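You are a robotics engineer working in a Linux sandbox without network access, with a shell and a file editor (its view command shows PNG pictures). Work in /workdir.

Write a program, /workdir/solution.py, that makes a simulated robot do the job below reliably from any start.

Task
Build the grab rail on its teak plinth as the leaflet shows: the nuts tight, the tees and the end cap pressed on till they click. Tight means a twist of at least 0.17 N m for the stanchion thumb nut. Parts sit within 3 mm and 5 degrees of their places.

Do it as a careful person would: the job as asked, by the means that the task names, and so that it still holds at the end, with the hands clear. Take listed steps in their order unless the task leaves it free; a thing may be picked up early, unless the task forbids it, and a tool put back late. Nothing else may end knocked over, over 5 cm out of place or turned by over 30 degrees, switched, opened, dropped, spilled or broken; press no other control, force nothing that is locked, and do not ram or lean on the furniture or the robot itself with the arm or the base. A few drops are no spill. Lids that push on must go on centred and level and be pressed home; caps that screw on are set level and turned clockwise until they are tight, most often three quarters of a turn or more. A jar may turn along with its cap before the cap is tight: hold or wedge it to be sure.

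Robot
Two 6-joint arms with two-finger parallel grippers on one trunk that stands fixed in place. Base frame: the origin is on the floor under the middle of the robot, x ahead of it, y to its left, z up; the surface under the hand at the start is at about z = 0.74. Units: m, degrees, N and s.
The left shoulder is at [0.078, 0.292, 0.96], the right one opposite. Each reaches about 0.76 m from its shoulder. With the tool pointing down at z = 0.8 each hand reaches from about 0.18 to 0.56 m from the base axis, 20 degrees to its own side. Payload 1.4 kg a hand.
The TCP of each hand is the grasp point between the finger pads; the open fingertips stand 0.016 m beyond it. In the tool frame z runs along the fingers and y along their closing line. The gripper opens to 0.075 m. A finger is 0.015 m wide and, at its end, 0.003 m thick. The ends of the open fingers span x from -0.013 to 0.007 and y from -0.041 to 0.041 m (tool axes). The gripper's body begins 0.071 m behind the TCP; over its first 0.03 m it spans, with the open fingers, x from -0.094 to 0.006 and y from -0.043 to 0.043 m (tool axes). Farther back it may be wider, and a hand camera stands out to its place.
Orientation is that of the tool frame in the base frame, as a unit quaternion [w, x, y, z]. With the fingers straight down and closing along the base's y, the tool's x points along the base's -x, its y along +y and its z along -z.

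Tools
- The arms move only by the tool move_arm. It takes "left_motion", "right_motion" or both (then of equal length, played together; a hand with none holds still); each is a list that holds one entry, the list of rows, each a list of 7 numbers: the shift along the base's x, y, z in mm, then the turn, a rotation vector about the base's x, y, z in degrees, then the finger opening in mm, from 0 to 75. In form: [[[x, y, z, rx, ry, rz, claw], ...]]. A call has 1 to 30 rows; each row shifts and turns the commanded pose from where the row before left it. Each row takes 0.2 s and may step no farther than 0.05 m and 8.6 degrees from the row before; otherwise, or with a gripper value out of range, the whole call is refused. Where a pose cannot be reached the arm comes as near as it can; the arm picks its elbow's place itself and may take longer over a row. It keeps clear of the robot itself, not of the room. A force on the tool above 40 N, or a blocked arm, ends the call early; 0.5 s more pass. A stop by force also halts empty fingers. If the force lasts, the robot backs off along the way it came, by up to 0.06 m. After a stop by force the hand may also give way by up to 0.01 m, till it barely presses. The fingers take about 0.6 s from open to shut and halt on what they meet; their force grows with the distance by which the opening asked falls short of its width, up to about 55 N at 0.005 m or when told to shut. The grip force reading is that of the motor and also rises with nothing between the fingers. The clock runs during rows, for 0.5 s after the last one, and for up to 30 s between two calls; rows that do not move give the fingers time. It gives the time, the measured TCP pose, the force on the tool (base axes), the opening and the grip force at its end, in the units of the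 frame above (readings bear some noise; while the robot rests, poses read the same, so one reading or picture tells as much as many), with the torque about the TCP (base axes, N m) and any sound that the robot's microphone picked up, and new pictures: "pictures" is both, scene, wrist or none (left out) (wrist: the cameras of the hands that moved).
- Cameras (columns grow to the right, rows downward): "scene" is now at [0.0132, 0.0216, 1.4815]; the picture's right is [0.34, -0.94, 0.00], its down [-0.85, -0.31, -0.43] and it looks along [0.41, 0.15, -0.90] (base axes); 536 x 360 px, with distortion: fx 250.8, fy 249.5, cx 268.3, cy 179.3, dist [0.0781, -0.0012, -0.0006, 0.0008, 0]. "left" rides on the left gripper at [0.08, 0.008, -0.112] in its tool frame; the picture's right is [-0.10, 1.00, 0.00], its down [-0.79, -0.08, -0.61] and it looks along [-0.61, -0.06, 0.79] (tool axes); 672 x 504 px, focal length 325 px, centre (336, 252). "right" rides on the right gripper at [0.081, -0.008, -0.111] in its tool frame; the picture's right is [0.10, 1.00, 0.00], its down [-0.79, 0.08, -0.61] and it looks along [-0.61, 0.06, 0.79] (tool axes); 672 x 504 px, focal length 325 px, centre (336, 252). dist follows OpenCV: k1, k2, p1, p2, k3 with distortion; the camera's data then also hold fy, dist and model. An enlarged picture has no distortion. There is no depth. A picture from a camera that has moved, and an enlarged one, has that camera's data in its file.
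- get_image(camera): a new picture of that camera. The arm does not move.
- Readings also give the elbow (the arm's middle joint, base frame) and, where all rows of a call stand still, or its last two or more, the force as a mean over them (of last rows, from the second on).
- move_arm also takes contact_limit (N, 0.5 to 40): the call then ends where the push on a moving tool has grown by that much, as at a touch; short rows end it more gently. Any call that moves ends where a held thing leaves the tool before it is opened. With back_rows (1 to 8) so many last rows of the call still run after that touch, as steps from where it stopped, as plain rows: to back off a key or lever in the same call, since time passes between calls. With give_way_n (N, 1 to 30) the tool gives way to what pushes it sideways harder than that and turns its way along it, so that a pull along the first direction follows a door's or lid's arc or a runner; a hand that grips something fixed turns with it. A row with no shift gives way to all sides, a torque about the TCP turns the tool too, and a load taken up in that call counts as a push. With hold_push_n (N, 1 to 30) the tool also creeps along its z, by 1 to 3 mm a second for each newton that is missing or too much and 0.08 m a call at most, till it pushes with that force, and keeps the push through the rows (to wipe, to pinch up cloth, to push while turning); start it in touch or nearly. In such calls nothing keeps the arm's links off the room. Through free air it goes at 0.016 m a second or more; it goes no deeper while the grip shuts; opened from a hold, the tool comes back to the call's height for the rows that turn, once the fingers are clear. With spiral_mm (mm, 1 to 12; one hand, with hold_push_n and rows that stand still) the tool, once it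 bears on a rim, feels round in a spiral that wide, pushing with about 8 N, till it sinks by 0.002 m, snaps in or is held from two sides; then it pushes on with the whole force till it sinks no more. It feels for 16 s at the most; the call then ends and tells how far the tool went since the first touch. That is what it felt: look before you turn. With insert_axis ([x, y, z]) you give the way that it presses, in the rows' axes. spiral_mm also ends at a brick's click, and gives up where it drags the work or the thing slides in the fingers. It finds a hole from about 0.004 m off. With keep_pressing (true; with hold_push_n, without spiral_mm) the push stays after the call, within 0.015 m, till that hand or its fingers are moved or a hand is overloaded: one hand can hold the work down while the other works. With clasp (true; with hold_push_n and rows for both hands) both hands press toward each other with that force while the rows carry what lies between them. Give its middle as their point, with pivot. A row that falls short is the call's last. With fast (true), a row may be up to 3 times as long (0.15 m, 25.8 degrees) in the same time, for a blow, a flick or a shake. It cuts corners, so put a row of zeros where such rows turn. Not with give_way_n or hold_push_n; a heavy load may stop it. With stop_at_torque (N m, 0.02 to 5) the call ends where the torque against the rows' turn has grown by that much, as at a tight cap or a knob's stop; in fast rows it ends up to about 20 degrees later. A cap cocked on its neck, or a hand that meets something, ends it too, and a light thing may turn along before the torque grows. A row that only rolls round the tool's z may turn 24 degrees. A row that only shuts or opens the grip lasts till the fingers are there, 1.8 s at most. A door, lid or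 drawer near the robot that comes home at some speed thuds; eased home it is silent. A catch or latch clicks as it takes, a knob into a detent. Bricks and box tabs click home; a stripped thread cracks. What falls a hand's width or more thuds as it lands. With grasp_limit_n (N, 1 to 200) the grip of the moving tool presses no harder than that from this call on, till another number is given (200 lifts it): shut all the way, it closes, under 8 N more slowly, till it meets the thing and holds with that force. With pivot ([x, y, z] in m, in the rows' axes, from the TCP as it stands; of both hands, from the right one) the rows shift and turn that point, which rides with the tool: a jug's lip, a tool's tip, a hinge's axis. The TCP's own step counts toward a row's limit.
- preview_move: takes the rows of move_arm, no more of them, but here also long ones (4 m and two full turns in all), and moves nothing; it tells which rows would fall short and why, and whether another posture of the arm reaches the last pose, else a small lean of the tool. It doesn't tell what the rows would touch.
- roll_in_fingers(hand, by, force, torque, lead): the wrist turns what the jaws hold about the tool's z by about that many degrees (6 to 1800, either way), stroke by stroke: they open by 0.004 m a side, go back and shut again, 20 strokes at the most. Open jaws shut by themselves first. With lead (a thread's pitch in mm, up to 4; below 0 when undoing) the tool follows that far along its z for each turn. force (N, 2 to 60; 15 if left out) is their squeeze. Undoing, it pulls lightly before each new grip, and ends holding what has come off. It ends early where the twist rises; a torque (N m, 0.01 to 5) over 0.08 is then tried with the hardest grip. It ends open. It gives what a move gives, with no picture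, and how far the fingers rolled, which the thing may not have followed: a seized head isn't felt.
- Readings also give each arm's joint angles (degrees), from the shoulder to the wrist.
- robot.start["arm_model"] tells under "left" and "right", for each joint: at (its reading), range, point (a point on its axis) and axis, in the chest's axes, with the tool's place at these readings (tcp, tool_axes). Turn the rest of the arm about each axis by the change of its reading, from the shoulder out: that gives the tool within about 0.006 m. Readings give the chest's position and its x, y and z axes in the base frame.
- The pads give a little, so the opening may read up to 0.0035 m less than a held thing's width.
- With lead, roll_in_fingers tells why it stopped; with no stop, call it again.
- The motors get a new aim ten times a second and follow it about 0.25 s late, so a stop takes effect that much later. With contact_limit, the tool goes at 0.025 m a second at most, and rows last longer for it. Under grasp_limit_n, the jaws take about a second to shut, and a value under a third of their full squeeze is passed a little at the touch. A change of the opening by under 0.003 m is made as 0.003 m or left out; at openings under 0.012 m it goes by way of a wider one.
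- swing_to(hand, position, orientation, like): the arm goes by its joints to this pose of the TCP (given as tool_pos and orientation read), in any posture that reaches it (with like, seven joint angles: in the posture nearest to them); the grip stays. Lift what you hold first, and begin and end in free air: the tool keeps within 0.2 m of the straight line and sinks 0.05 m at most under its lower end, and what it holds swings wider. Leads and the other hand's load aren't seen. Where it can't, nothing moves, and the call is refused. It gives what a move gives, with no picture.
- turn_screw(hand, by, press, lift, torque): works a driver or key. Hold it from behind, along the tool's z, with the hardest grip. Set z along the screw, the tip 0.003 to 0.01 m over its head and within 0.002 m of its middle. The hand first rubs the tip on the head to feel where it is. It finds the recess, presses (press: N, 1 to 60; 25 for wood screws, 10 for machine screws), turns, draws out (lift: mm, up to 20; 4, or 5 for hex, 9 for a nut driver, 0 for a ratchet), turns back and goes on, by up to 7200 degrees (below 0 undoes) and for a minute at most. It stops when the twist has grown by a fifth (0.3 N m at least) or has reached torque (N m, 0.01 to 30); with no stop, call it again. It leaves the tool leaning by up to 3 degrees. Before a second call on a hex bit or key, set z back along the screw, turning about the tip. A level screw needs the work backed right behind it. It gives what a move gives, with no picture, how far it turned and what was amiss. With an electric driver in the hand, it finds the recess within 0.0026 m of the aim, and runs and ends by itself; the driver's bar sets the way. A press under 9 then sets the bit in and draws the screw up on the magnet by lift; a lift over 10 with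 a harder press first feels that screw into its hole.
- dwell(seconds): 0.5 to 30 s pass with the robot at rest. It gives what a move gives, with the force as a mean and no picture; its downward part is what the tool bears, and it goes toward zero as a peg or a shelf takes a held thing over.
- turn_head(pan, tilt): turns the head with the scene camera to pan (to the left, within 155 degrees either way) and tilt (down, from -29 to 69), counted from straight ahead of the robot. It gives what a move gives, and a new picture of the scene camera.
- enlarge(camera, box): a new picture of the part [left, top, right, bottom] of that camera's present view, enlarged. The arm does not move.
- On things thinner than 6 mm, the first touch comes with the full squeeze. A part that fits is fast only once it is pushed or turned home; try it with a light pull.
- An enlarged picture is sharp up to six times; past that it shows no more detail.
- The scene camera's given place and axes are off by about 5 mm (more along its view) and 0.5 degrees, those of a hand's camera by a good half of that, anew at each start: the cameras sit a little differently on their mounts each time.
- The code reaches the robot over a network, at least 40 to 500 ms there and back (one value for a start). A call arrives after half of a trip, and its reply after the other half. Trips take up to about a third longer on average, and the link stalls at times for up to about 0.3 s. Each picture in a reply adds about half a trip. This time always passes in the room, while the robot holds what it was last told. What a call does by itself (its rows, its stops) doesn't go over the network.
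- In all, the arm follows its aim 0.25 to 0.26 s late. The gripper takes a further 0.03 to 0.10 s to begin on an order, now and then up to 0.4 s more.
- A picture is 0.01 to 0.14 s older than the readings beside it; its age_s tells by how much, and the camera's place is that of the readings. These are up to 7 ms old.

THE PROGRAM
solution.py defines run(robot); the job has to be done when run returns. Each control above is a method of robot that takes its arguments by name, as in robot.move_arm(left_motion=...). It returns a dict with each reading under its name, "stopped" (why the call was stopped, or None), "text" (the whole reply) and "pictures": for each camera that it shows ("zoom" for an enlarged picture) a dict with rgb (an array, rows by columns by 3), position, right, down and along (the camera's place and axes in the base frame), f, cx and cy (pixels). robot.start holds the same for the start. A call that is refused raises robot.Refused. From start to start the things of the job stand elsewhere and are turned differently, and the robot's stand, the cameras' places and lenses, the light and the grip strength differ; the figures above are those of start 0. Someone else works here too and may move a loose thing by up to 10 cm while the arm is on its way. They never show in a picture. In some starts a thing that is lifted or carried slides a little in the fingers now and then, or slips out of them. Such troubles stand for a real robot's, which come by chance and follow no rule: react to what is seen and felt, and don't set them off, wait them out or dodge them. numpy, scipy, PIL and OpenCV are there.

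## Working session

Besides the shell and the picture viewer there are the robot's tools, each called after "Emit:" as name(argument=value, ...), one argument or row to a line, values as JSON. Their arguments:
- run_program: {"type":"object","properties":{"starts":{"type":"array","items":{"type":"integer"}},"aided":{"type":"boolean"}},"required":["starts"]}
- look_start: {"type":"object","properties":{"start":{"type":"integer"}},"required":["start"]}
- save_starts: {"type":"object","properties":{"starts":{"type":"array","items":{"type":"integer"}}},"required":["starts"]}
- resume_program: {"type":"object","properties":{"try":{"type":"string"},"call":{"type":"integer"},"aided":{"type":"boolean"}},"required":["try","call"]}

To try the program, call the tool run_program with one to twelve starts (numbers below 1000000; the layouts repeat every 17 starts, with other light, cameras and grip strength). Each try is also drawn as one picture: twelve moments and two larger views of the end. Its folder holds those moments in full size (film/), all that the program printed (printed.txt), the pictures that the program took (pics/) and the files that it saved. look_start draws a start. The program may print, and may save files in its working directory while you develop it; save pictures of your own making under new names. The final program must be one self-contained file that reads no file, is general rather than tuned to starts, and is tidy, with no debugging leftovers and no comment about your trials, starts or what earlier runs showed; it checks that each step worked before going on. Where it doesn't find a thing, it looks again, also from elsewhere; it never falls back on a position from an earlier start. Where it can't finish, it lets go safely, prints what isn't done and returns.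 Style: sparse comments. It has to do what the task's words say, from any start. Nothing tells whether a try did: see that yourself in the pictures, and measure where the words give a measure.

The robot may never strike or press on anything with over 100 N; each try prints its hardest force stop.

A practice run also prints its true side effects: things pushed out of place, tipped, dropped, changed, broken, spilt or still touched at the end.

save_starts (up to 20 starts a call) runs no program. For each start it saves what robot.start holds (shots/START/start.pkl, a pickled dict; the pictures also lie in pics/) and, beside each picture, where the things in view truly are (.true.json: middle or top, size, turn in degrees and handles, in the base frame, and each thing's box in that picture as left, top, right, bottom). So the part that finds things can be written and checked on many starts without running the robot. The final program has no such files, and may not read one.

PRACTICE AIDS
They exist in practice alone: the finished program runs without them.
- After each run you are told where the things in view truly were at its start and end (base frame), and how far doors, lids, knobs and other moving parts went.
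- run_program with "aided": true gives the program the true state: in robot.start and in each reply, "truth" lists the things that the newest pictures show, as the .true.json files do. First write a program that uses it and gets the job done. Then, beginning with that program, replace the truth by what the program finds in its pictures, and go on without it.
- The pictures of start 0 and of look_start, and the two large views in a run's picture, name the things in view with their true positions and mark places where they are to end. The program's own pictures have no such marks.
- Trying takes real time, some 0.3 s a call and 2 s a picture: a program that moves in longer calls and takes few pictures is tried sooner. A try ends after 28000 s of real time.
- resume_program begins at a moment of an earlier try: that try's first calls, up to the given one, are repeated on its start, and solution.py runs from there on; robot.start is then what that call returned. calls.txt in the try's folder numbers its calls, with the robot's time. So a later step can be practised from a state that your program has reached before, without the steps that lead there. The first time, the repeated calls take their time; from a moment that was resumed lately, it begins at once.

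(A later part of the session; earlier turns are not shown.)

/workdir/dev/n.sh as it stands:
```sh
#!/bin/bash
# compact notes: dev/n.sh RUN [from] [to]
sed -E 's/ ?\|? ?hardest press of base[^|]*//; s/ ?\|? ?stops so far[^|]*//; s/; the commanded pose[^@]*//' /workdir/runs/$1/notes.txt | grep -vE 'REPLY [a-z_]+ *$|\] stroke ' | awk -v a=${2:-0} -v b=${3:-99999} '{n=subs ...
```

```bash
cd /workdir; cat dev/harness.py; W=200 dev/n.sh 052_start5 640 875 | cut -c1-200 | head -220
```

```text
# dev only: loaded after the sources; truth-based survey, notes, fit pictures, checkpoints
import pickle,os,time,json
from PIL import Image
np.set_printoptions(precision=1,suppress=True,linewidth=200)
NAMES={'teak plinth':'plinth','stanchion pad':'pad','rail stanchion':'stanchion','stanchion thumb nut':'nut','tee fitting':'tee','rail end cap':'cap','leather grip':'grip','grab rail tube':'tube','tube rest':'rest','grab rail leaflet':'leaflet'}
def truth_pose(t):
    n=NAMES[t['name']]; c=np.array(t['centre']); sh=KINDS[n].shape
    if n in('tube','grip'): R=turn(EZ,t['yaw']+180)
    elif n=='tee' and t['tilt']>45: R=turn(EZ,t['yaw']-90)@turn(EY,90)
    else: R=turn(EZ,wrap(t['yaw']+90,180))
    return pose(c-R[:3,:3]@sh.middle,R[:3,:3])
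class Spy:
    def __init__(s,r): s.r=r; s.start=r.start; s.Refused=r.Refused; s.n=0; s.t=0; s.truth=[]; s.texts=[]
    def __getattr__(s,k):
        f=getattr(s.r,k)
        def g(**a):
            r=f(**a); s.n+=1; s.t=r.get('time',s.t); s.truth=r.get('truth',s.truth); s.last=r
            extra=[l for l in r['text'].split('\n') if l and not l.startswith(('time','left','right','chest','head','picture','stops so far','hardest press'))]
            if extra and k not in('get_image','enlarge'): note('REPLY',k,' | '.join(extra)[:300])
            return r
        return g
SPY=None; LOG=open('notes.txt','w')
ALL=open('all.txt','w')
def note(*a):
    for f in (ALL,) if a[0].startswith('   ') else (ALL,LOG): print(f'[{SPY.n} {SPY.t:.0f}s]',*a,file=f,flush=True)
_Fit=Fit; os.makedirs('fits',exist_ok=True); _last=[None,None,0]
class Fit(_Fit):
    def __init__(s,view,frame,parts,spread,reaches,blockers=()):
        super().__init__(view,frame,parts,spread,reaches,blockers)
        if _last[0] is not view: _last[0]=view; _last[1]=view.rgb.astype(np.uint8).copy(); _last[2]=SPY.n
        uv=view.project(apply(s.seen,s.points)); e=s.errors(s.x)
        for p,ee,ww in zip(uv,e,s.weight):
            cv2.circle(_last[1],tuple((p*16).astype(int)),16,(0,255,0) if ww>.3 and abs(ee)<2*s.scale else (255,0,255),-1,cv2.LINE_AA,4)
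        Image.fromarray(_last[1]).save(f'fits/{_last[2]:04d}.jpg',quality=88)
        name=[k.name for k in KINDS.values() if k.shape is parts[0][0]]
        note('   fit',*name,'share %.2f n %.0f'%(s.share,s.count),s.x[:3]/MM,s.x[3:]/DEG)
def truth_survey(h):
    r=h.robot.turn_head(pan=5,tilt=58); T={}
    for t in h.robot.start.get('truth',[])+r['truth']: T[t['name'],tuple(np.round(t['centre'],2))]=t
    h.world.things=[Thing(NAMES[t['name']],truth_pose(t)) for t in T.values() if t['name'] in NAMES]
    for t in T.values():
        if t['name'].startswith(('teal','blue')):
            c=np.array(t['centre'])[:2]-(.085*t['name'].startswith('blue'),0); h.world.corner=c-(.07,-.813)
            h.world.clutter=[Shape([Solid(box((c[0]/MM-35,c[0]/MM+205),(c[1]/MM-88,c[1]/MM+88),(740,778)))])]
    if not h.world.all('rest'): h.world.things.append(Thing('rest',h.world.all('grip')[0].pose@shift(-.029,0,-.029)))
    if not h.world.all('leaflet'): h.world.things.append(Thing('leaflet',h.world.all('rest')[0].pose@shift(.2,.04,0)))
    note('things',[t.name for t in h.world.things],h.world.corner*1e3)
    h.sight.calibrator.forget_place(h.world.plinth.pose,8,1)
def checkpoint(h,name):
    robot,h.robot=h.robot,None
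    import copyreg
    ids={id(v):k for k,v in globals().items() if isinstance(v,(Shape,type))}; ids.update({id(v):'KINDS:'+k for k,v in KINDS.items()})
    class P(pickle.Pickler):
        def persistent_id(s,o): return ids.get(id(o))
    P(open(f'ck_{name}.pkl','wb')).dump((SPY.n,h)); h.robot=robot; note('CHECKPOINT',name,SPY.n)
def restore(path,robot):
    class U(pickle.Unpickler):
        def persistent_load(s,k): return KINDS[k[6:]] if k.startswith('KINDS:') else globals()[k]
    n,h=U(open(path,'rb')).load(); h.robot=robot; robot.n=n; return h
def nearest_truth(thing):
    c=[t for t in SPY.truth if NAMES.get(t['name'])==thing.name]
    return min(c,key=lambda t:norm(t['centre']-thing.middle)) if c else None
_measure=Hands.measure
def _m(h,arm,*a,**k):
    v=_measure(h,arm,*a,**k); P=nearest_truth(h.world.plinth)
    if P:
        ep=h.world.plinth.middle-P['centre']; t=arm.load and nearest_truth(arm.load)
        if t: e=arm.load.middle-t['centre']; note('   TRUTH',arm.name,arm.load.name,'rel',(e-ep)/MM,'plinth',ep/MM,'yaw %.0f'%heading(-arm.tool()[:3,0]))
    return v
Hands.measure=_m
def nut_truth(n):
    t=nearest_truth(n); return t and ('%.1f'%((t['centre'][2]-TABLE)/MM),t['yaw'])
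def resurvey(h):
    for a in h.arms: h.park(a)
    r=h.robot.turn_head(pan=5,tilt=58); w=h.world; keep=[t for t in w.things if t.seat is not None or t.name=='plinth']
    new=[Thing(NAMES[t['name']],truth_pose(t)) for t in r['truth'] if t['name'] in NAMES]
    new=[t for t in new if not any(k.name==t.name and norm(k.middle-t.middle)<(.2 if t.name=='plinth' else .015) for k in keep)]
    for n in('rest','leaflet'):
        if not any(t.name==n for t in new): new+=w.all(n)
    w.things=keep+new; note('things',[t.name for t in new])
LAG=open('lag.txt','w')
def lag_log(arm,k): print(arm.name[0],arm.load.name if arm.load else '-',arm.run_ups,*np.round(np.r_[arm.q/DEG,arm.sides,(arm.aim-arm.q)/DEG],3),file=LAG,flush=True)
def boot(robot,pattern):
    global SPY
    SPY=robot=Spy(robot); s=os.getcwd().split('start')[-1]
    return restore('/workdir/runs/'+pattern%s,robot)
def rel_truth(h,thing):
    t=nearest_truth(thing); P=nearest_truth(h.world.plinth)
    return t and P and ((np.array(t['centre'])-P['centre'])/MM,t['yaw'],t.get('tilt'))
_restore=restore
def restore(path,robot):
    h=_restore(path,robot)
    for a in h.arms: a.__dict__.setdefault('busy',False)
    for t in h.world.all('tee'):
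        if t.seat is not None: t.seat[2,3]=RAIL_HEIGHT*MM
    return h

_restore2=restore
def restore(path,robot):
    h=_restore2(path,robot); h.sight.__dict__.setdefault('sights',[EX,EZ]); [a.__dict__.setdefault('weight',0.) for a in h.arms]; return h

def staged(h,steps):
    try:
        for name,f in steps: f(); checkpoint(h,name)
    except BaseException:
        checkpoint(h,'fail'); raise

import traceback
def note_trouble(h,step,e):
    tb=traceback.extract_tb(e.__traceback__)
    note('TROUBLE',step.__name__,type(e).__name__,e,'@','>'.join(f.name for f in tb[1:]), tb[-1].lineno if not isinstance(e,Failed) else '')
_restore3=restore
def restore(path,robot):
    h=_restore3(path,robot); [a.__dict__.setdefault('way_out',EZ) for a in h.arms]
    for t in h.world.things: t.kind=KINDS[t.name]; t.shape=t.kind.shape
    return h
_restore4=restore
def restore(path,robot):
    h=_restore4(path,robot)
    for a in h.arms:
        if not hasattr(a,'lens'): a.lens=View(pickle.load(open('/workdir/shots/0/start.pkl','rb'))['pictures'][a.name])
    return h
def record_zooms():
    _look=Body.look
    def look(h,arm,thing=None,*a):
        v=_look(h,arm,thing,*a)
        if thing is not None and thing.shape.radius<SMALL:
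            h.world.settle(); h.target=thing; checkpoint(h,'z%d'%SPY.n); d=dict(vars(v)); d['rgb']=d['rgb'].astype(np.uint8)
            pickle.dump((arm.name,thing.pose,d,[d],nearest_truth(thing),nearest_truth(h.world.plinth)),open('z%d.pkl'%SPY.n,'wb'))
        return v
    Body.look=look
_restore5=restore
def restore(path,robot):
    h=_restore5(path,robot); h.world.__dict__.setdefault('skew',np.zeros(3)); return h
[655 1260s] pick tube [ 3.  -0.8  3.7] [0.5 0.3 0.7] [  9.7  65.4  50.9  69.3 100.5 104.4]
[656 1263s] pick again [ 2.4 -0.6  1.9] [ 4.3 -0.7  0.8]
[668 1285s] line_up 0 [-2.2  8.4  3.9 -2.2  8.4  3.4] [ 0.7 -0.1  0. ]
[670 1288s] line_up 1 [-0.7  5.1 -0.3 -0.6  5.1 -0.5] [ 0.3 -0.3  0.2]
[671 1291s] shove 372 379.0 [ 1.9  6.9  2.1  1.  -0.   0.5] [ 3.2  4.6 -2.2] [-3.  -1.4 -0.9]
[673 1299s] shove 368 378.4 [-0.2 10.4  1.5  1.5 -0.1  1.3] [ 3.   5.4 -2.2] [-2.4 -1.8 -0.7]
[681 1311s] line_up 0 [2.1 7.1 0.9 1.9 7.1 0.8] [ 0.2  0.1 -0.3]
[683 1315s] line_up 1 [ 0.5  5.9  0.3  1.7  5.9 -0.9] [ 1.7 -0.2  1.8]
[685 1318s] line_up 2 [ 0.3  5.6  0.   0.5  5.6 -0.3] [ 0.4 -0.   0.3]
[686 1320s] shove 372 377.2 [-0.9  5.2  1.4  0.7 -0.   0.5] [ 2.7  3.5 -1.2] [-2.3 -3.3  0. ]
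[688 1328s] shove 368 369.0 [ 0.1  1.  -1.5 -0.1  0.   0.2] [ 3.9  2.4 -3.8] [-2.5 -2.6 -0.6]
[689 1329s] shove 360 360.4 [-0.7  0.4 -1.2  0.1 -0.   0.1] [ 2.8  1.2 -2.6] [-2.5 -2.4 -0.8]
[690 1331s] shove 352 353.0 [-0.4  1.  -1.   0.1 -0.   0.1] [ 2.9  1.6 -2.8] [-2.5 -3.  -0.3]
[697 1342s] pick grip [-1.6  2.5  1.1] [ 0.4 -0.3  0.9] [ 30.2  38.7 105.5  32.8  91.2  -2.5]
[698 1344s] pick again [-1.8  1.   0.6] [ 1.1 -0.3  2. ]
[704 1369s] line_up 0 [-1.7  2.1 32.4 -2.6  2.1 30.1] [ 0.9 -0.7 -0.3]
[706 1372s] line_up 1 [ 0.1  0.2 37.5  0.8  0.2 36.4] [ 0.4 -0.2  0.3]
[710 1377s] grip [-0.8  2.1  2.9 -0.5  2.1  3.8] [2.7 3.9 1.6]
[712 1379s] grip [ 1.2 -0.5  1.   1.2 -0.5  1. ] [-1.1 -3.   0.6]
[713 1381s] shove 340 342.3 [-0.9  2.1 -2.4 -0.   0.   0. ] [ 1.7  1.4 -4. ] [-0.4 -3.   0.3]
[714 1383s] shove 329 333.8 [-1.   4.5 -0.8  0.6 -0.   0.3] [ 2.3  1.6 -3. ] [-0.7 -3.4  0.9]
[715 1384s] shove 318 328.4 [-1.4 10.1  0.2  1.4 -0.1  0.8] [ 6.7  4.9 -3.1] [-0.1 -1.1  1.3]
[716 1386s] shove 310 317.0 [-0.8  7.   0.8  1.6 -0.1  0.5] [-0.7  1.  -3.8] [-0.4 -2.5  0.1]
[719 1390s] retake [-0.8 10.   2.9] [ 0.3 -0.  -1. ] [-0.  1. -0.] 148.37088382612615
[727 1420s] shove 309 311.7 [ 1.   2.4 -9.6  0.5 -0.   0.7] [ 3.7  3.1 -2.9] [-0.3 -1.9  0.7]
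[728 1421s] shove 298 302.6 [-0.2  4.4 -8.8  1.1 -0.   1.1] [ 4.5  2.1 -1.5] [-0.4 -2.4  1. ]
[729 1423s] shove 287 298.5 [ 1.4 11.2 -7.2  2.  -0.1  1.1] [ 2.8  3.9 -2.3] [ 0.1 -2.   0.3]
[730 1425s] shove 279 292.4 [ 1.3 13.7 -5.9  3.1 -0.1  1.3] [ 1.8  4.7 -1.1] [ 0.  -1.2  1.9]
[731 1427s] shove 272 290.1 [ 1.7 17.6 -5.7  3.3 -0.1  1.3] [ 2.4  5.3 -0.6] [-0.9 -1.5  1.3]
[732 1429s] shove 270 287.4 [ 1.7 17.1 -5.1  3.8 -0.1  1.5] [ 1.3  4.  -0.5] [-0.6 -2.6  1.9]
[733 1431s] shove 267 284.3 [ 1.  16.8 -4.8  4.1 -0.2  1.7] [ 3.7  5.3 -1.6] [-0.6 -1.5  1.2]
[734 1433s] shove 264 282.8 [ 1.5 18.2 -4.5  4.3 -0.2  1.7] [-2.2  3.1 -3. ] [-0.9 -2.3  1.4]
[735 1434s] shove 280 285.6 [-0.3  5.2 -3.6  2.  -0.1  0.9] [-2.6 -1.1 -2.4] [-0.8 -0.8 -0.4]
[737 1442s] shove 269 279.8 [ 1.  10.3 -4.5  1.9 -0.1  0.8] [2.7 5.  0.3] [-3.  -5.8  0.6]
[738 1444s] shove 260 274.9 [ 1.1 14.9 -3.7  3.4 -0.1  1.1] [ 2.   4.1 -1.7] [-3.4 -5.6  0. ]
[739 1446s] shove 255 271.6 [ 1.8 16.6 -3.5  3.9 -0.2  1.2] [0.9 5.4 0.3] [-2.1 -5.4  0. ]
[740 1448s] shove 252 269.1 [ 2.  17.2 -3.2  4.2 -0.2  1.2] [ 1.9  5.7 -1. ] [-3.1 -5.1 -0.7]
[741 1450s] shove 249 268.6 [ 2.  19.4 -3.2  4.5 -0.2  1.3] [ 1.1  5.4 -2. ] [-2.6 -5.3  0.5]
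[742 1452s] shove 265 271.8 [ 0.6  6.6 -3.2  2.3 -0.1  0.7] [-3.1 -1.6  0.5] [-2.4 -4.8  1.1]
[744 1460s] shove 254 265.2 [ 0.7 11.  -3.8  2.2 -0.1  0.8] [ 2.7  5.4 -0.1] [-3.  -5.7 -0.1]
[745 1462s] shove 245 259.6 [ 1.3 14.3 -2.9  3.3 -0.1  1.1] [1.3 5.3 0.1] [-3.1 -5.5  1.4]
[746 1464s] shove 240 256.0 [ 1.5 16.2 -2.7  3.6 -0.1  1.1] [2.6 5.5 0. ] [-2.  -5.8  0.3]
[747 1466s] shove 236 252.0 [ 1.7 15.8 -2.3  3.8 -0.2  1.1] [ 2.   4.4 -0.5] [-3.2 -5.6  0.6]
[748 1468s] shove 232 248.2 [ 1.4 16.1 -2.   4.2 -0.2  1.2] [-0.6  5.3 -1.5] [-3.7 -5.   0.3]
[749 1469s] shove 228 246.6 [ 1.6 18.2 -1.8  4.5 -0.2  1.3] [-0.5  3.6 -1.6] [-3.5 -4.  -0.2]
[750 1470s] shove 244 249.6 [ 0.5  5.3 -1.7  2.2 -0.1  0.6] [-3.2 -1.3 -1. ] [-3.6 -5.5  0.3]
[752 1478s] shove 233 243.2 [ 1.5  9.9 -1.6  2.2 -0.1  0.4] [ 0.8  4.1 -0.3] [-4.  -5.9 -0.2]
[753 1480s] shove 223 237.3 [ 1.2 14.  -1.4  3.4 -0.1  0.8] [2.7 3.3 1.8] [-3.7 -6.1  0.6]
[754 1482s] shove 217 232.3 [ 1.3 14.8 -1.1  3.8 -0.2  1. ] [1.3 4.6 1.1] [-2.5 -4.8  0.2]
[755 1484s] shove 212 231.8 [ 1.3 19.3  1.4  5.1 -0.2  1.1] [1.7 5.1 2.3] [-2.2 -3.7 -0.8]
[756 1485s] shove 228 234.8 [ 0.5  6.5 -1.1  2.6 -0.1  0.7] [-5.5 -1.1 -0.4] [-2.6 -3.6  0.4]
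[758 1493s] shove 217 229.5 [ 1.6 12.1 -0.9  2.6 -0.1  0.4] [0.6 4.2 0.4] [-3.6 -5.6  0. ]
[759 1495s] shove 209 226.9 [ 1.5 17.3  1.6  4.2 -0.2  0.8] [1.4 4.8 1.8] [-2.9 -6.5  0.2]
[760 1497s] shove 207 226.1 [ 1.5 19.1  1.5  4.6 -0.2  0.9] [1.2 5.8 3. ] [-1.6 -4.6  0.7]
[760 1497s] TROUBLE thread_tube Failed the tube does not go through @ thread_tube>feed 
[765 1503s] retake [-0. 11.  8.] [ 0.  0. -1.] [-0. -1. -0.] 120.0
[772 1520s] shove 215 225.1 [-0.  10.  -0.7  0.9 -0.   0.5] [1.3 4.3 2.7] [-2.  -3.7  1. ]
[773 1522s] shove 205 221.9 [ 1.1 16.6  1.5  2.1 -0.1  0.2] [2.5 5.7 4.5] [-2.5 -3.9  0.9]
[774 1524s] shove 202 221.4 [ 1.1 19.3  1.4  2.2 -0.1  0.3] [0.6 6.1 3.7] [-2.6 -2.9  1.2]
[775 1524s] shove 218 220.9 [ 0.   2.8 -0.9  1.5 -0.1  0.2] [0.4 5.5 4. ] [-2.4 -3.1 -0.1]
[780 1539s] shove 204 215.0 [ 0.8 10.4  1.1  2.3 -0.1  0.2] [-0.8  2.2  0.8] [-0.6 -0.2  2. ]
[781 1541s] shove 195 214.3 [ 0.9 19.   0.4  2.3 -0.1  0.2] [2.3 7.2 3.1] [-0.3  1.7  2.5]
[782 1542s] shove 194 213.9 [ 0.9 19.4  0.2  2.3 -0.1  0.3] [2.1 6.2 3.9] [0.3 1.7 1.8]
[783 1544s] shove 210 216.7 [ 1.7  6.2 -2.8  0.8 -0.  -0.3] [-4.7 -0.8  1.4] [0.8 1.7 1.9]
[785 1551s] shove 199 208.1 [ 2.1  8.7 -2.5  0.4 -0.  -0.4] [2.4 3.9 1.8] [1.3 1.4 2.3]
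[786 1553s] shove 188 204.3 [ 2.5 15.7 -1.9  1.6 -0.1 -0.3] [2.4 6.4 2.5] [0.  0.5 2. ]
[787 1555s] shove 184 202.7 [ 1.7 18.2 -1.4  1.8 -0.1  0. ] [-2.1  5.7  3.4] [1.1 1.1 0.7]
[788 1556s] shove 200 204.9 [ 0.3  4.5 -1.2  1.5 -0.1  0.2] [2.3 0.  1.5] [-0.3  1.2  1.2]
[790 1564s] shove 189 198.0 [ 2.8  8.5 -0.7  0.5 -0.  -0.6] [2.5 4.6 3.2] [0.2 0.7 0.5]
[791 1565s] shove 178 196.5 [ 2.8 17.9 -0.8  1.9 -0.1 -0.4] [2.9 6.2 3.1] [0.8 1.1 1.9]
[792 1567s] shove 177 196.7 [ 2.5 19.8 -0.8  2.1 -0.1 -0.3] [2.5 6.9 2.7] [0.1 1.1 1. ]
[793 1568s] shove 193 199.3 [-1.   6.7 -1.6  1.4 -0.1  1. ] [0.8 0.9 2.1] [-0.3  0.6  0.9]
[795 1576s] shove 182 187.9 [ 2.   6.3  0.8 -0.2  0.  -0.8] [2.9 3.9 3.7] [0.6 0.8 1.3]
[796 1578s] shove 171 185.8 [ 1.9 15.1  0.9  1.7 -0.1 -0.5] [2.9 6.2 4.6] [0.2 1.  0. ]
[797 1579s] shove 166 184.8 [ 2.4 18.6  0.6  2.3 -0.1 -0.4] [1.  6.9 3.6] [0.  1.4 1.5]
[798 1580s] shove 182 188.4 [-1.   6.5 -0.8  1.1 -0.1  0.9] [4.9 1.8 3.5] [0.5 1.6 0.9]
[800 1588s] shove 171 177.3 [ 2.3  6.4  1.9  0.1 -0.  -1. ] [2.1 3.8 5.2] [0.6 1.2 1. ]
[801 1590s] shove 160 175.8 [ 2.9 15.6  0.6  1.9 -0.1 -0.7] [2.1 5.1 4.9] [-0.9  1.1  1. ]
[802 1591s] shove 156 175.2 [ 3.2 19.1  0.7  2.2 -0.1 -0.7] [3.  7.7 4.9] [0.2 0.3 0.7]
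[802 1591s] TROUBLE thread_tube Failed the tube does not go through @ thread_tube>feed 
[816 1604s] survey [('plinth', 413, 145, 765), ('leaflet', 754, 122, 873), ('rest', 561, 195, 755), ('cap', 613, -2, 753)] [266.2 490.5]
[816 1604s] retake [-0. 11.  8.] [ 0.  0. -1.] [-0. -1. -0.] 120.0
[823 1623s] shove 170 180.6 [ 3.  10.2  0.9  1.2 -0.1 -1.4] [2.8 4.3 2.5] [ 0.5 -0.2  0. ]
[824 1625s] shove 161 178.9 [ 2.8 18.  -0.4  2.1 -0.1 -0.9] [2.6 7.1 3.7] [ 0.4 -0.7  0. ]
[825 1627s] shove 159 179.0 [ 2.7 19.8 -1.8  2.1 -0.1 -0.8] [3.3 8.2 2.8] [ 0.8  0.1 -0.4]
[826 1628s] shove 175 181.6 [-2.1  6.7 -2.7  1.4 -0.1  2.1] [-0.2  0.1  0.4] [-0.2 -0.5  1.1]
[828 1635s] shove 164 169.5 [ 0.5  5.7 -4.5 -0.2  0.  -0.6] [2.6 3.1 1.4] [0.6 0.2 0.2]
[829 1637s] shove 153 161.2 [ 0.3  8.3 -5.7  0.4 -0.  -0.4] [2.1 3.3 1.7] [0.6 0.1 0.6]
[830 1639s] shove 142 149.6 [ 0.   7.7 -5.5  0.3 -0.  -0.4] [2.7 2.2 0. ] [ 0.9 -0.5  1.5]
[831 1641s] shove 131 137.9 [-0.4  7.  -5.3  0.3 -0.  -0.4] [1.3 2.7 1.3] [ 0.7 -0.2  0.8]
[832 1643s] shove 121 128.5 [-0.1  7.5 -5.4  0.3 -0.  -0.4] [3.4 2.5 0.2] [0.4 0.  0.5]
[833 1644s] shove 116 122.2 [ 0.1  6.2 -5.2  0.3 -0.  -0.4] [-3.1  2.1 -0.6] [ 0.  -0.6 -0.2]
[834 1646s] shove 106 119.7 [ 0.3 13.6 -5.   1.4 -0.1 -0.4] [-3.1  5.5  0.2] [-0.4  0.3  0.7]
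[835 1647s] shove 116 120.3 [-0.1  4.2 -4.6  1.5 -0.1 -0.5] [-4.2  4.2 -2. ] [ 0.4  0.2 -0.2]
[835 1647s] CHECKPOINT 13 835
[843 1662s] pick cap [-0.4  1.6  0.4] [-7.3 -4.3  0.6] [28.2 74.  44.2 23.1 89.7 -3.3]
[856 1686s] pick cap [-1.1  1.   0.7] [-9.6 -3.1  1.7] [ 17.9  76.2  43.8  52.3  62.8 107.9]
[863 1698s] line_up 0 [ -0.4 -21.8  -0.4] [ 0.2 -0.3  0.1]
[865 1701s] ENTRY cap 17 9.2 [-2.9 -2.7  0.7]
[867 1704s] press 0.25 [(array([-0.6, -9.8, -1.4]), array([-3.2,  1.9, -0.4, -0. , -0.1,  0.5])), (array([-1. ,  6.9,  0.8]), array([-0.9, -4. , -4. ,  1. ,  0.4, -1.1]))] 
[868 1706s] REPLY move_arm heard: snap
[868 1706s] press 0.38 [(array([ -0.9, -14.8,  -2.4]), array([-3.5,  3.6,  0.5, -0.3,  0. ,  0.5])), (array([-0.6, 12. ,  2.8]), array([-1.2, -5. , -4.3,  0.8,  0.5, -1.4]))] heard: snap
[871 1710s] CHECKPOINT 14 871
[874 1715s] grip ends [-80.   71.2] 0.34 -0.02
```

```bash
cd /workdir; ls runs
```

```text
002_start1
003_start1
004_start1
005_start1
006_start1
007_start1
007_start8
008_start1
009_start1
010_start14
010_start8
011_start14
011_start8
012_start11
012_start16
012_start3
012_start7
014_start3
014_start54
015_start1
016_start1
016_start7
017_start1
017_start5
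018_start1
019_start1
020_start1
021_start1
022_start1
023_start1
024_start1
025_start1
026_start1
027_start1
028_start1
028_start11
029_start19
029_start20
029_start21
029_start22
029_start24
029_start27
029_start28
029_start32
029_start33
030_start1
030_start11
031_start1
032_start1
033_start11
034_start11
035_start1
035_start11
036_start1
037_start1
038_start1
039_start1
040_start1
041_start1
042_start1
043_start1
044_start1
045_start1
046_start1
047_start1
048_start17
048_start18
048_start23
048_start25
048_start26
048_start29
048_start30
048_start31
049_start5
049_start8
050_start8
051_start5
052_start5
052_start7
053_start7
054_start7
055_start7
056_start7
```

```bash
cd /workdir; grep -h drag runs/*/notes.txt | head -20; grep -h shove runs/049_start8/notes.txt | cut -c1-150; cat runs/052_start5/printed.txt | tail -30
```

```text
[33 63s] drag [-21.5   1.8  -0.  -12.2  -0.3   0. ] [array([-6.9, -0.6,  0.9]), array([-11.4,  -6.5,  -0.1])]
[34 66s] drag [-6.2  1.3 -0.   0.3 -0.8  0. ] [array([-8.2, -1. ,  0.3]), array([-8.4, -4. ,  0.3])]
[35 68s] drag [ 2.1  0.6 -0.   3.9  1.3  0. ] [array([-1.4, -0.7, -2.6]), array([ 2.5,  2.4, -2.2])]
[36 70s] drag [ 8.  -1.2  0.   8.8  2.5  0. ] [array([ 5. ,  0.2, -0.4]), array([10.5,  5.9, -0.2])]
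[37 72s] drag [ 7.1 -1.7  0.   7.6  2.4  0. ] [array([ 6. , -0.4, -0.1]), array([9.3, 4.2, 1.1])]
[38 74s] drag [ 2.  -1.   0.   4.8  2.8  0. ] [array([ 5.9, -0.4,  0.8]), array([9.2, 4.1, 0.6])]
[39 75s] drag [-19.3   1.1  -0.  -13.1  -3.7  -0. ] [array([-7.9,  1.6, -1.4]), array([-9.3, -5.6, -0.1])]
[40 78s] drag [-2.3  0.7 -0.   1.7 -4.3 -0. ] [array([-8.5, -0.1, -0.5]), array([-9.3, -2.9, -1.5])]
[41 79s] drag [ 3.9 -1.7 -0.   4.9 -0.4 -0. ] [array([ 6.4,  1. , -0.4]), array([ 8. ,  4.5, -0.1])]
[42 81s] drag [ 3.4 -1.6 -0.   4.4 -0.2 -0. ] [array([ 5.4, -1.4,  0.1]), array([ 7.6,  3.3, -0.4])]
[43 82s] drag [ 2.9 -2.1 -0.   4.8 -1.7 -0. ] [array([5.9, 0.4, 0.3]), array([5.8, 0. , 0.1])]
[39 77s] drag [-21.1   2.1  -0.  -14.8  -2.6  -0. ] [array([-7.2, -0.8,  1.1]), array([-13.1,  -6.5,  -1. ])]
[40 80s] drag [-5.   1.8 -0.  -0.3 -3.  -0. ] [array([-9.2, -0.8, -0.3]), array([-9.9, -4.8, -0.5])]
[41 82s] drag [-0.3  1.5 -0.   1.8 -1.5 -0. ] [array([-5.8,  0.8, -1.1]), array([-9.1, -4.5, -2.9])]
[42 84s] drag [ 6.  -0.7  0.   6.   0.9 -0. ] [array([6.4, 0.1, 0. ]), array([8.9, 4.1, 0.9])]
[43 85s] drag [ 5.5 -0.8  0.   4.9  1.  -0. ] [array([6. , 0. , 0.5]), array([10.6,  5.1,  0. ])]
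[44 87s] drag [ 4.7 -1.   0.   5.7 -0.6  0. ] [array([ 7.6, -0.2,  0.3]), array([4.6, 0.7, 0.6])]
[748 1495s] shove 372 375.4 [-1.6  3.4  2.1  1.  -0.  -0.3] [ 2.3  1.2 -1.6] [-1.6 -3.4 -1.1]
[749 1496s] shove 368 368.0 [-2.2  0.  -1.4 -0.   0.   0.2] [-3.   0.5 -2.2] [-2.3 -3.1 -0.5]
[750 1498s] shove 360 360.2 [-2.2  0.3 -1.3 -0.2  0.   0.2] [-2.8  1.5 -2.2] [-2.9 -3.  -0.4]
[751 1499s] shove 352 353.1 [-1.7  1.1 -1.4 -0.1  0.   0.1] [-3.4  2.1 -3.1] [-2.8 -4.3 -1. ]
[778 1540s] shove 342 342.7 [-2.1  0.9 -1.1 -0.   0.  -0. ] [-2.   1.2 -2.7] [1.  0.1 1.3]
[779 1542s] shove 331 333.3 [-2.9  2.5 -0.3  0.4 -0.  -0.1] [-3.7  3.  -2.9] [1.1 0.8 1. ]
[780 1543s] shove 320 322.1 [-3.6  2.3 -1.2  0.3 -0.   0.1] [-4.3  2.9 -3.8] [ 0.9 -0.6  2.1]
[781 1545s] shove 311 313.3 [-3.   2.2 -0.8  0.6 -0.   0. ] [-2.7  1.5 -2.7] [0.4 0.  1.2]
[782 1547s] shove 300 303.4 [-2.9  3.3 -0.4  0.6 -0.  -0.1] [-2.8  2.  -3.9] [0.8 0.4 1.4]
[783 1548s] shove 289 293.3 [-2.8  4.2 -0.   0.9 -0.   0. ] [-3.5  2.3 -2.5] [ 0.3 -0.4  0.4]
[784 1550s] shove 286 290.0 [-1.9  4.2 -0.1  0.9 -0.  -0. ] [-3.7  2.6 -1.6] [0.8 0.5 0.8]
[794 1571s] shove 275 276.2 [-0.7  1.4 -1.3  0.2 -0.   0.1] [ 2.4  2.1 -1.4] [0.3 0.1 0.6]
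[795 1572s] shove 264 264.3 [-1.3  0.6 -0.6  0.   0.   0.3] [ 2.2  2.6 -0.4] [-0.5 -0.2  0.5]
[796 1574s] shove 253 253.2 [-0.7  0.5 -0.8 -0.1  0.   0.2] [ 2.8  1.1 -0.7] [-0.5  0.6  1. ]
[797 1575s] shove 242 241.5 [-0.2 -0.3 -0.8 -0.1  0.   0.2] [ 2.9  2.  -1.5] [0.2 0.7 1.3]
[798 1577s] shove 231 232.0 [-0.6  1.3 -0.9 -0.2  0.   0.1] [ 1.   2.6 -0.5] [ 0.8 -0.1  0. ]
[799 1578s] shove 220 219.7 [ 0.2 -0.  -0.4 -0.1  0.  -0.1] [ 1.7  1.  -1.4] [ 0.6  0.2 -0.3]
[800 1580s] shove 209 209.5 [-0.1  0.8 -0.1 -0.   0.   0. ] [ 0.6  1.7 -2.4] [ 0.7  1.2 -0.4]
[801 1582s] shove 198 200.2 [-0.2  2.4  0.2  0.3 -0.  -0. ] [-0.5  3.7 -1.8] [0.  0.5 0.1]
[802 1583s] shove 187 187.8 [ 0.   1.   0.2  0.4 -0.  -0.2] [ 0.6  1.6 -1.8] [0.1 0.3 0.4]
[803 1585s] shove 176 183.0 [-0.1  7.2  0.1  1.7 -0.  -0.1] [-0.1  5.1 -0.5] [-0.1 -0.8 -0.1]
[804 1587s] shove 165 181.2 [-0.5 16.3  0.2  3.8 -0.   0.1] [ 0.3  8.  -1.9] [ 0.5 -1.   0.7]
[805 1589s] shove 161 180.8 [-0.4 19.4  0.3  4.6 -0.   0.1] [-0.6  8.9 -2.2] [0.2 0.4 0.7]
[806 1590s] shove 177 183.0 [ 1.8  5.7 -0.   2.1 -0.  -0.1] [-3.3 -0.3 -2.3] [ 0.3 -0.3  0.4]
[808 1598s] shove 166 180.7 [ 0.1 14.3  0.1  3.2 -0.   0.1] [ 0.9  7.4 -1.9] [-0.5 -2.8 -0.2]
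[809 1600s] shove 161 179.7 [-0.5 18.9  0.2  4.6 -0.   0.1] [ 3.2  8.  -0.9] [-1.3 -3.7 -0.5]
[810 1601s] shove 177 181.6 [ 1.1  4.8 -1.2  2.2 -0.   0. ] [ 2.7 -0.3 -2.5] [-2.2 -3.1  0.1]
[812 1609s] shove 166 179.8 [-0.5 14.  -0.5  3.  -0.   0.3] [ 1.2  6.  -1.7] [-1.5 -3.6  0.8]
[813 1611s] shove 160 178.7 [-0.8 18.7 -0.2  4.3 -0.   0.2] [-1.5  8.3 -3.6] [-1.7 -2.5  0.4]
[814 1612s] shove 176 181.1 [ 1.6  5.2 -0.6  1.8 -0.   0. ] [ 2.9 -0.6 -3. ] [-1.2 -1.8 -0.2]
[816 1620s] shove 165 180.2 [ 0.3 15.2  0.2  3.6 -0.   0.2] [ 2.7  7.3 -2.3] [-2.3 -3.   0.4]
[817 1622s] shove 160 179.3 [ 0.2 18.9  0.3  4.4 -0.   0.1] [ 1.1  8.2 -3.5] [-2.3 -2.3  0.5]
[818 1623s] shove 176 181.9 [ 1.   5.6 -1.7  1.8 -0.   0.1] [ 2.8 -0.3  0. ] [-1.2 -1.2 -0.6]
[820 1632s] shove 165 180.1 [-0.8 14.8 -0.3  2.8 -0.   0.4] [ 2.4  5.6 -1.9] [-2.1 -3.  -0.1]
[821 1633s] shove 160 179.0 [-0.8 18.7  0.2  4.4 -0.   0.3] [ 1.   6.7 -2.1] [-1.3 -3.5  0.3]
[833 1658s] shove 167 175.2 [-0.   8.  -0.6  1.8 -0.  -0.5] [2.6 5.  1.1] [-0.8 -2.4 -0.4]
[834 1660s] shove 156 173.9 [-0.  17.3 -0.8  3.9 -0.  -0.4] [0.4 8.2 2.9] [-1.7 -2.1  1.2]
[835 1662s] shove 154 173.6 [ 0.1 19.  -1.1  4.5 -0.  -0.3] [0.2 8.3 2.9] [-1.6 -0.5  1.3]
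[836 1663s] shove 170 175.3 [-0.3  5.2 -1.2  1.7 -0.  -0.1] [0.5 0.1 1.3] [-0.7 -2.6  0.1]
[838 1671s] shove 159 166.5 [-0.4  7.4 -1.2  2.  -0.  -0.2] [0.7 1.6 2.4] [-0.5 -1.7 -0.2]
[839 1673s] shove 152 162.3 [-0.2  9.6 -1.1  2.2 -0.   0. ] [-1.7  4.4  1. ] [-1.3 -2.1  0. ]
[843 1682s] shove 150 158.6 [-0.4  8.2 -1.2  2.2 -0.   0. ] [-2.   2.6  1.3] [0.  2.4 3.4]
[844 1684s] shove 139 145.4 [-0.5  6.  -1.1  2.1 -0.  -0.2] [-2.4  2.6  0.2] [1.2 2.2 3. ]
[845 1686s] shove 128 135.0 [-0.2  6.6 -1.   2.  -0.  -0.1] [-1.3  2.2  1.1] [0.3 2.2 3.1]
[846 1687s] shove 121 128.0 [-0.6  6.7 -1.1  1.9 -0.   0. ] [-2.8  1.5  0.8] [0.1 1.2 2.1]
[847 1689s] shove 116 122.3 [-0.7  6.  -1.   1.8 -0.  -0.1] [-3.   3.5  0.4] [0.9 1.9 2.5]
[848 1691s] shove 106 119.2 [-0.4 12.8 -0.9  2.9 -0.  -0. ] [-1.1  7.6  3.3] [0.8 1.8 2.6]
[849 1692s] shove 116 120.8 [-0.2  4.6 -1.2  1.6 -0.  -0. ] [1.1 0.7 5.5] [0.3 2.2 2.3]
The grab rail is built.
```

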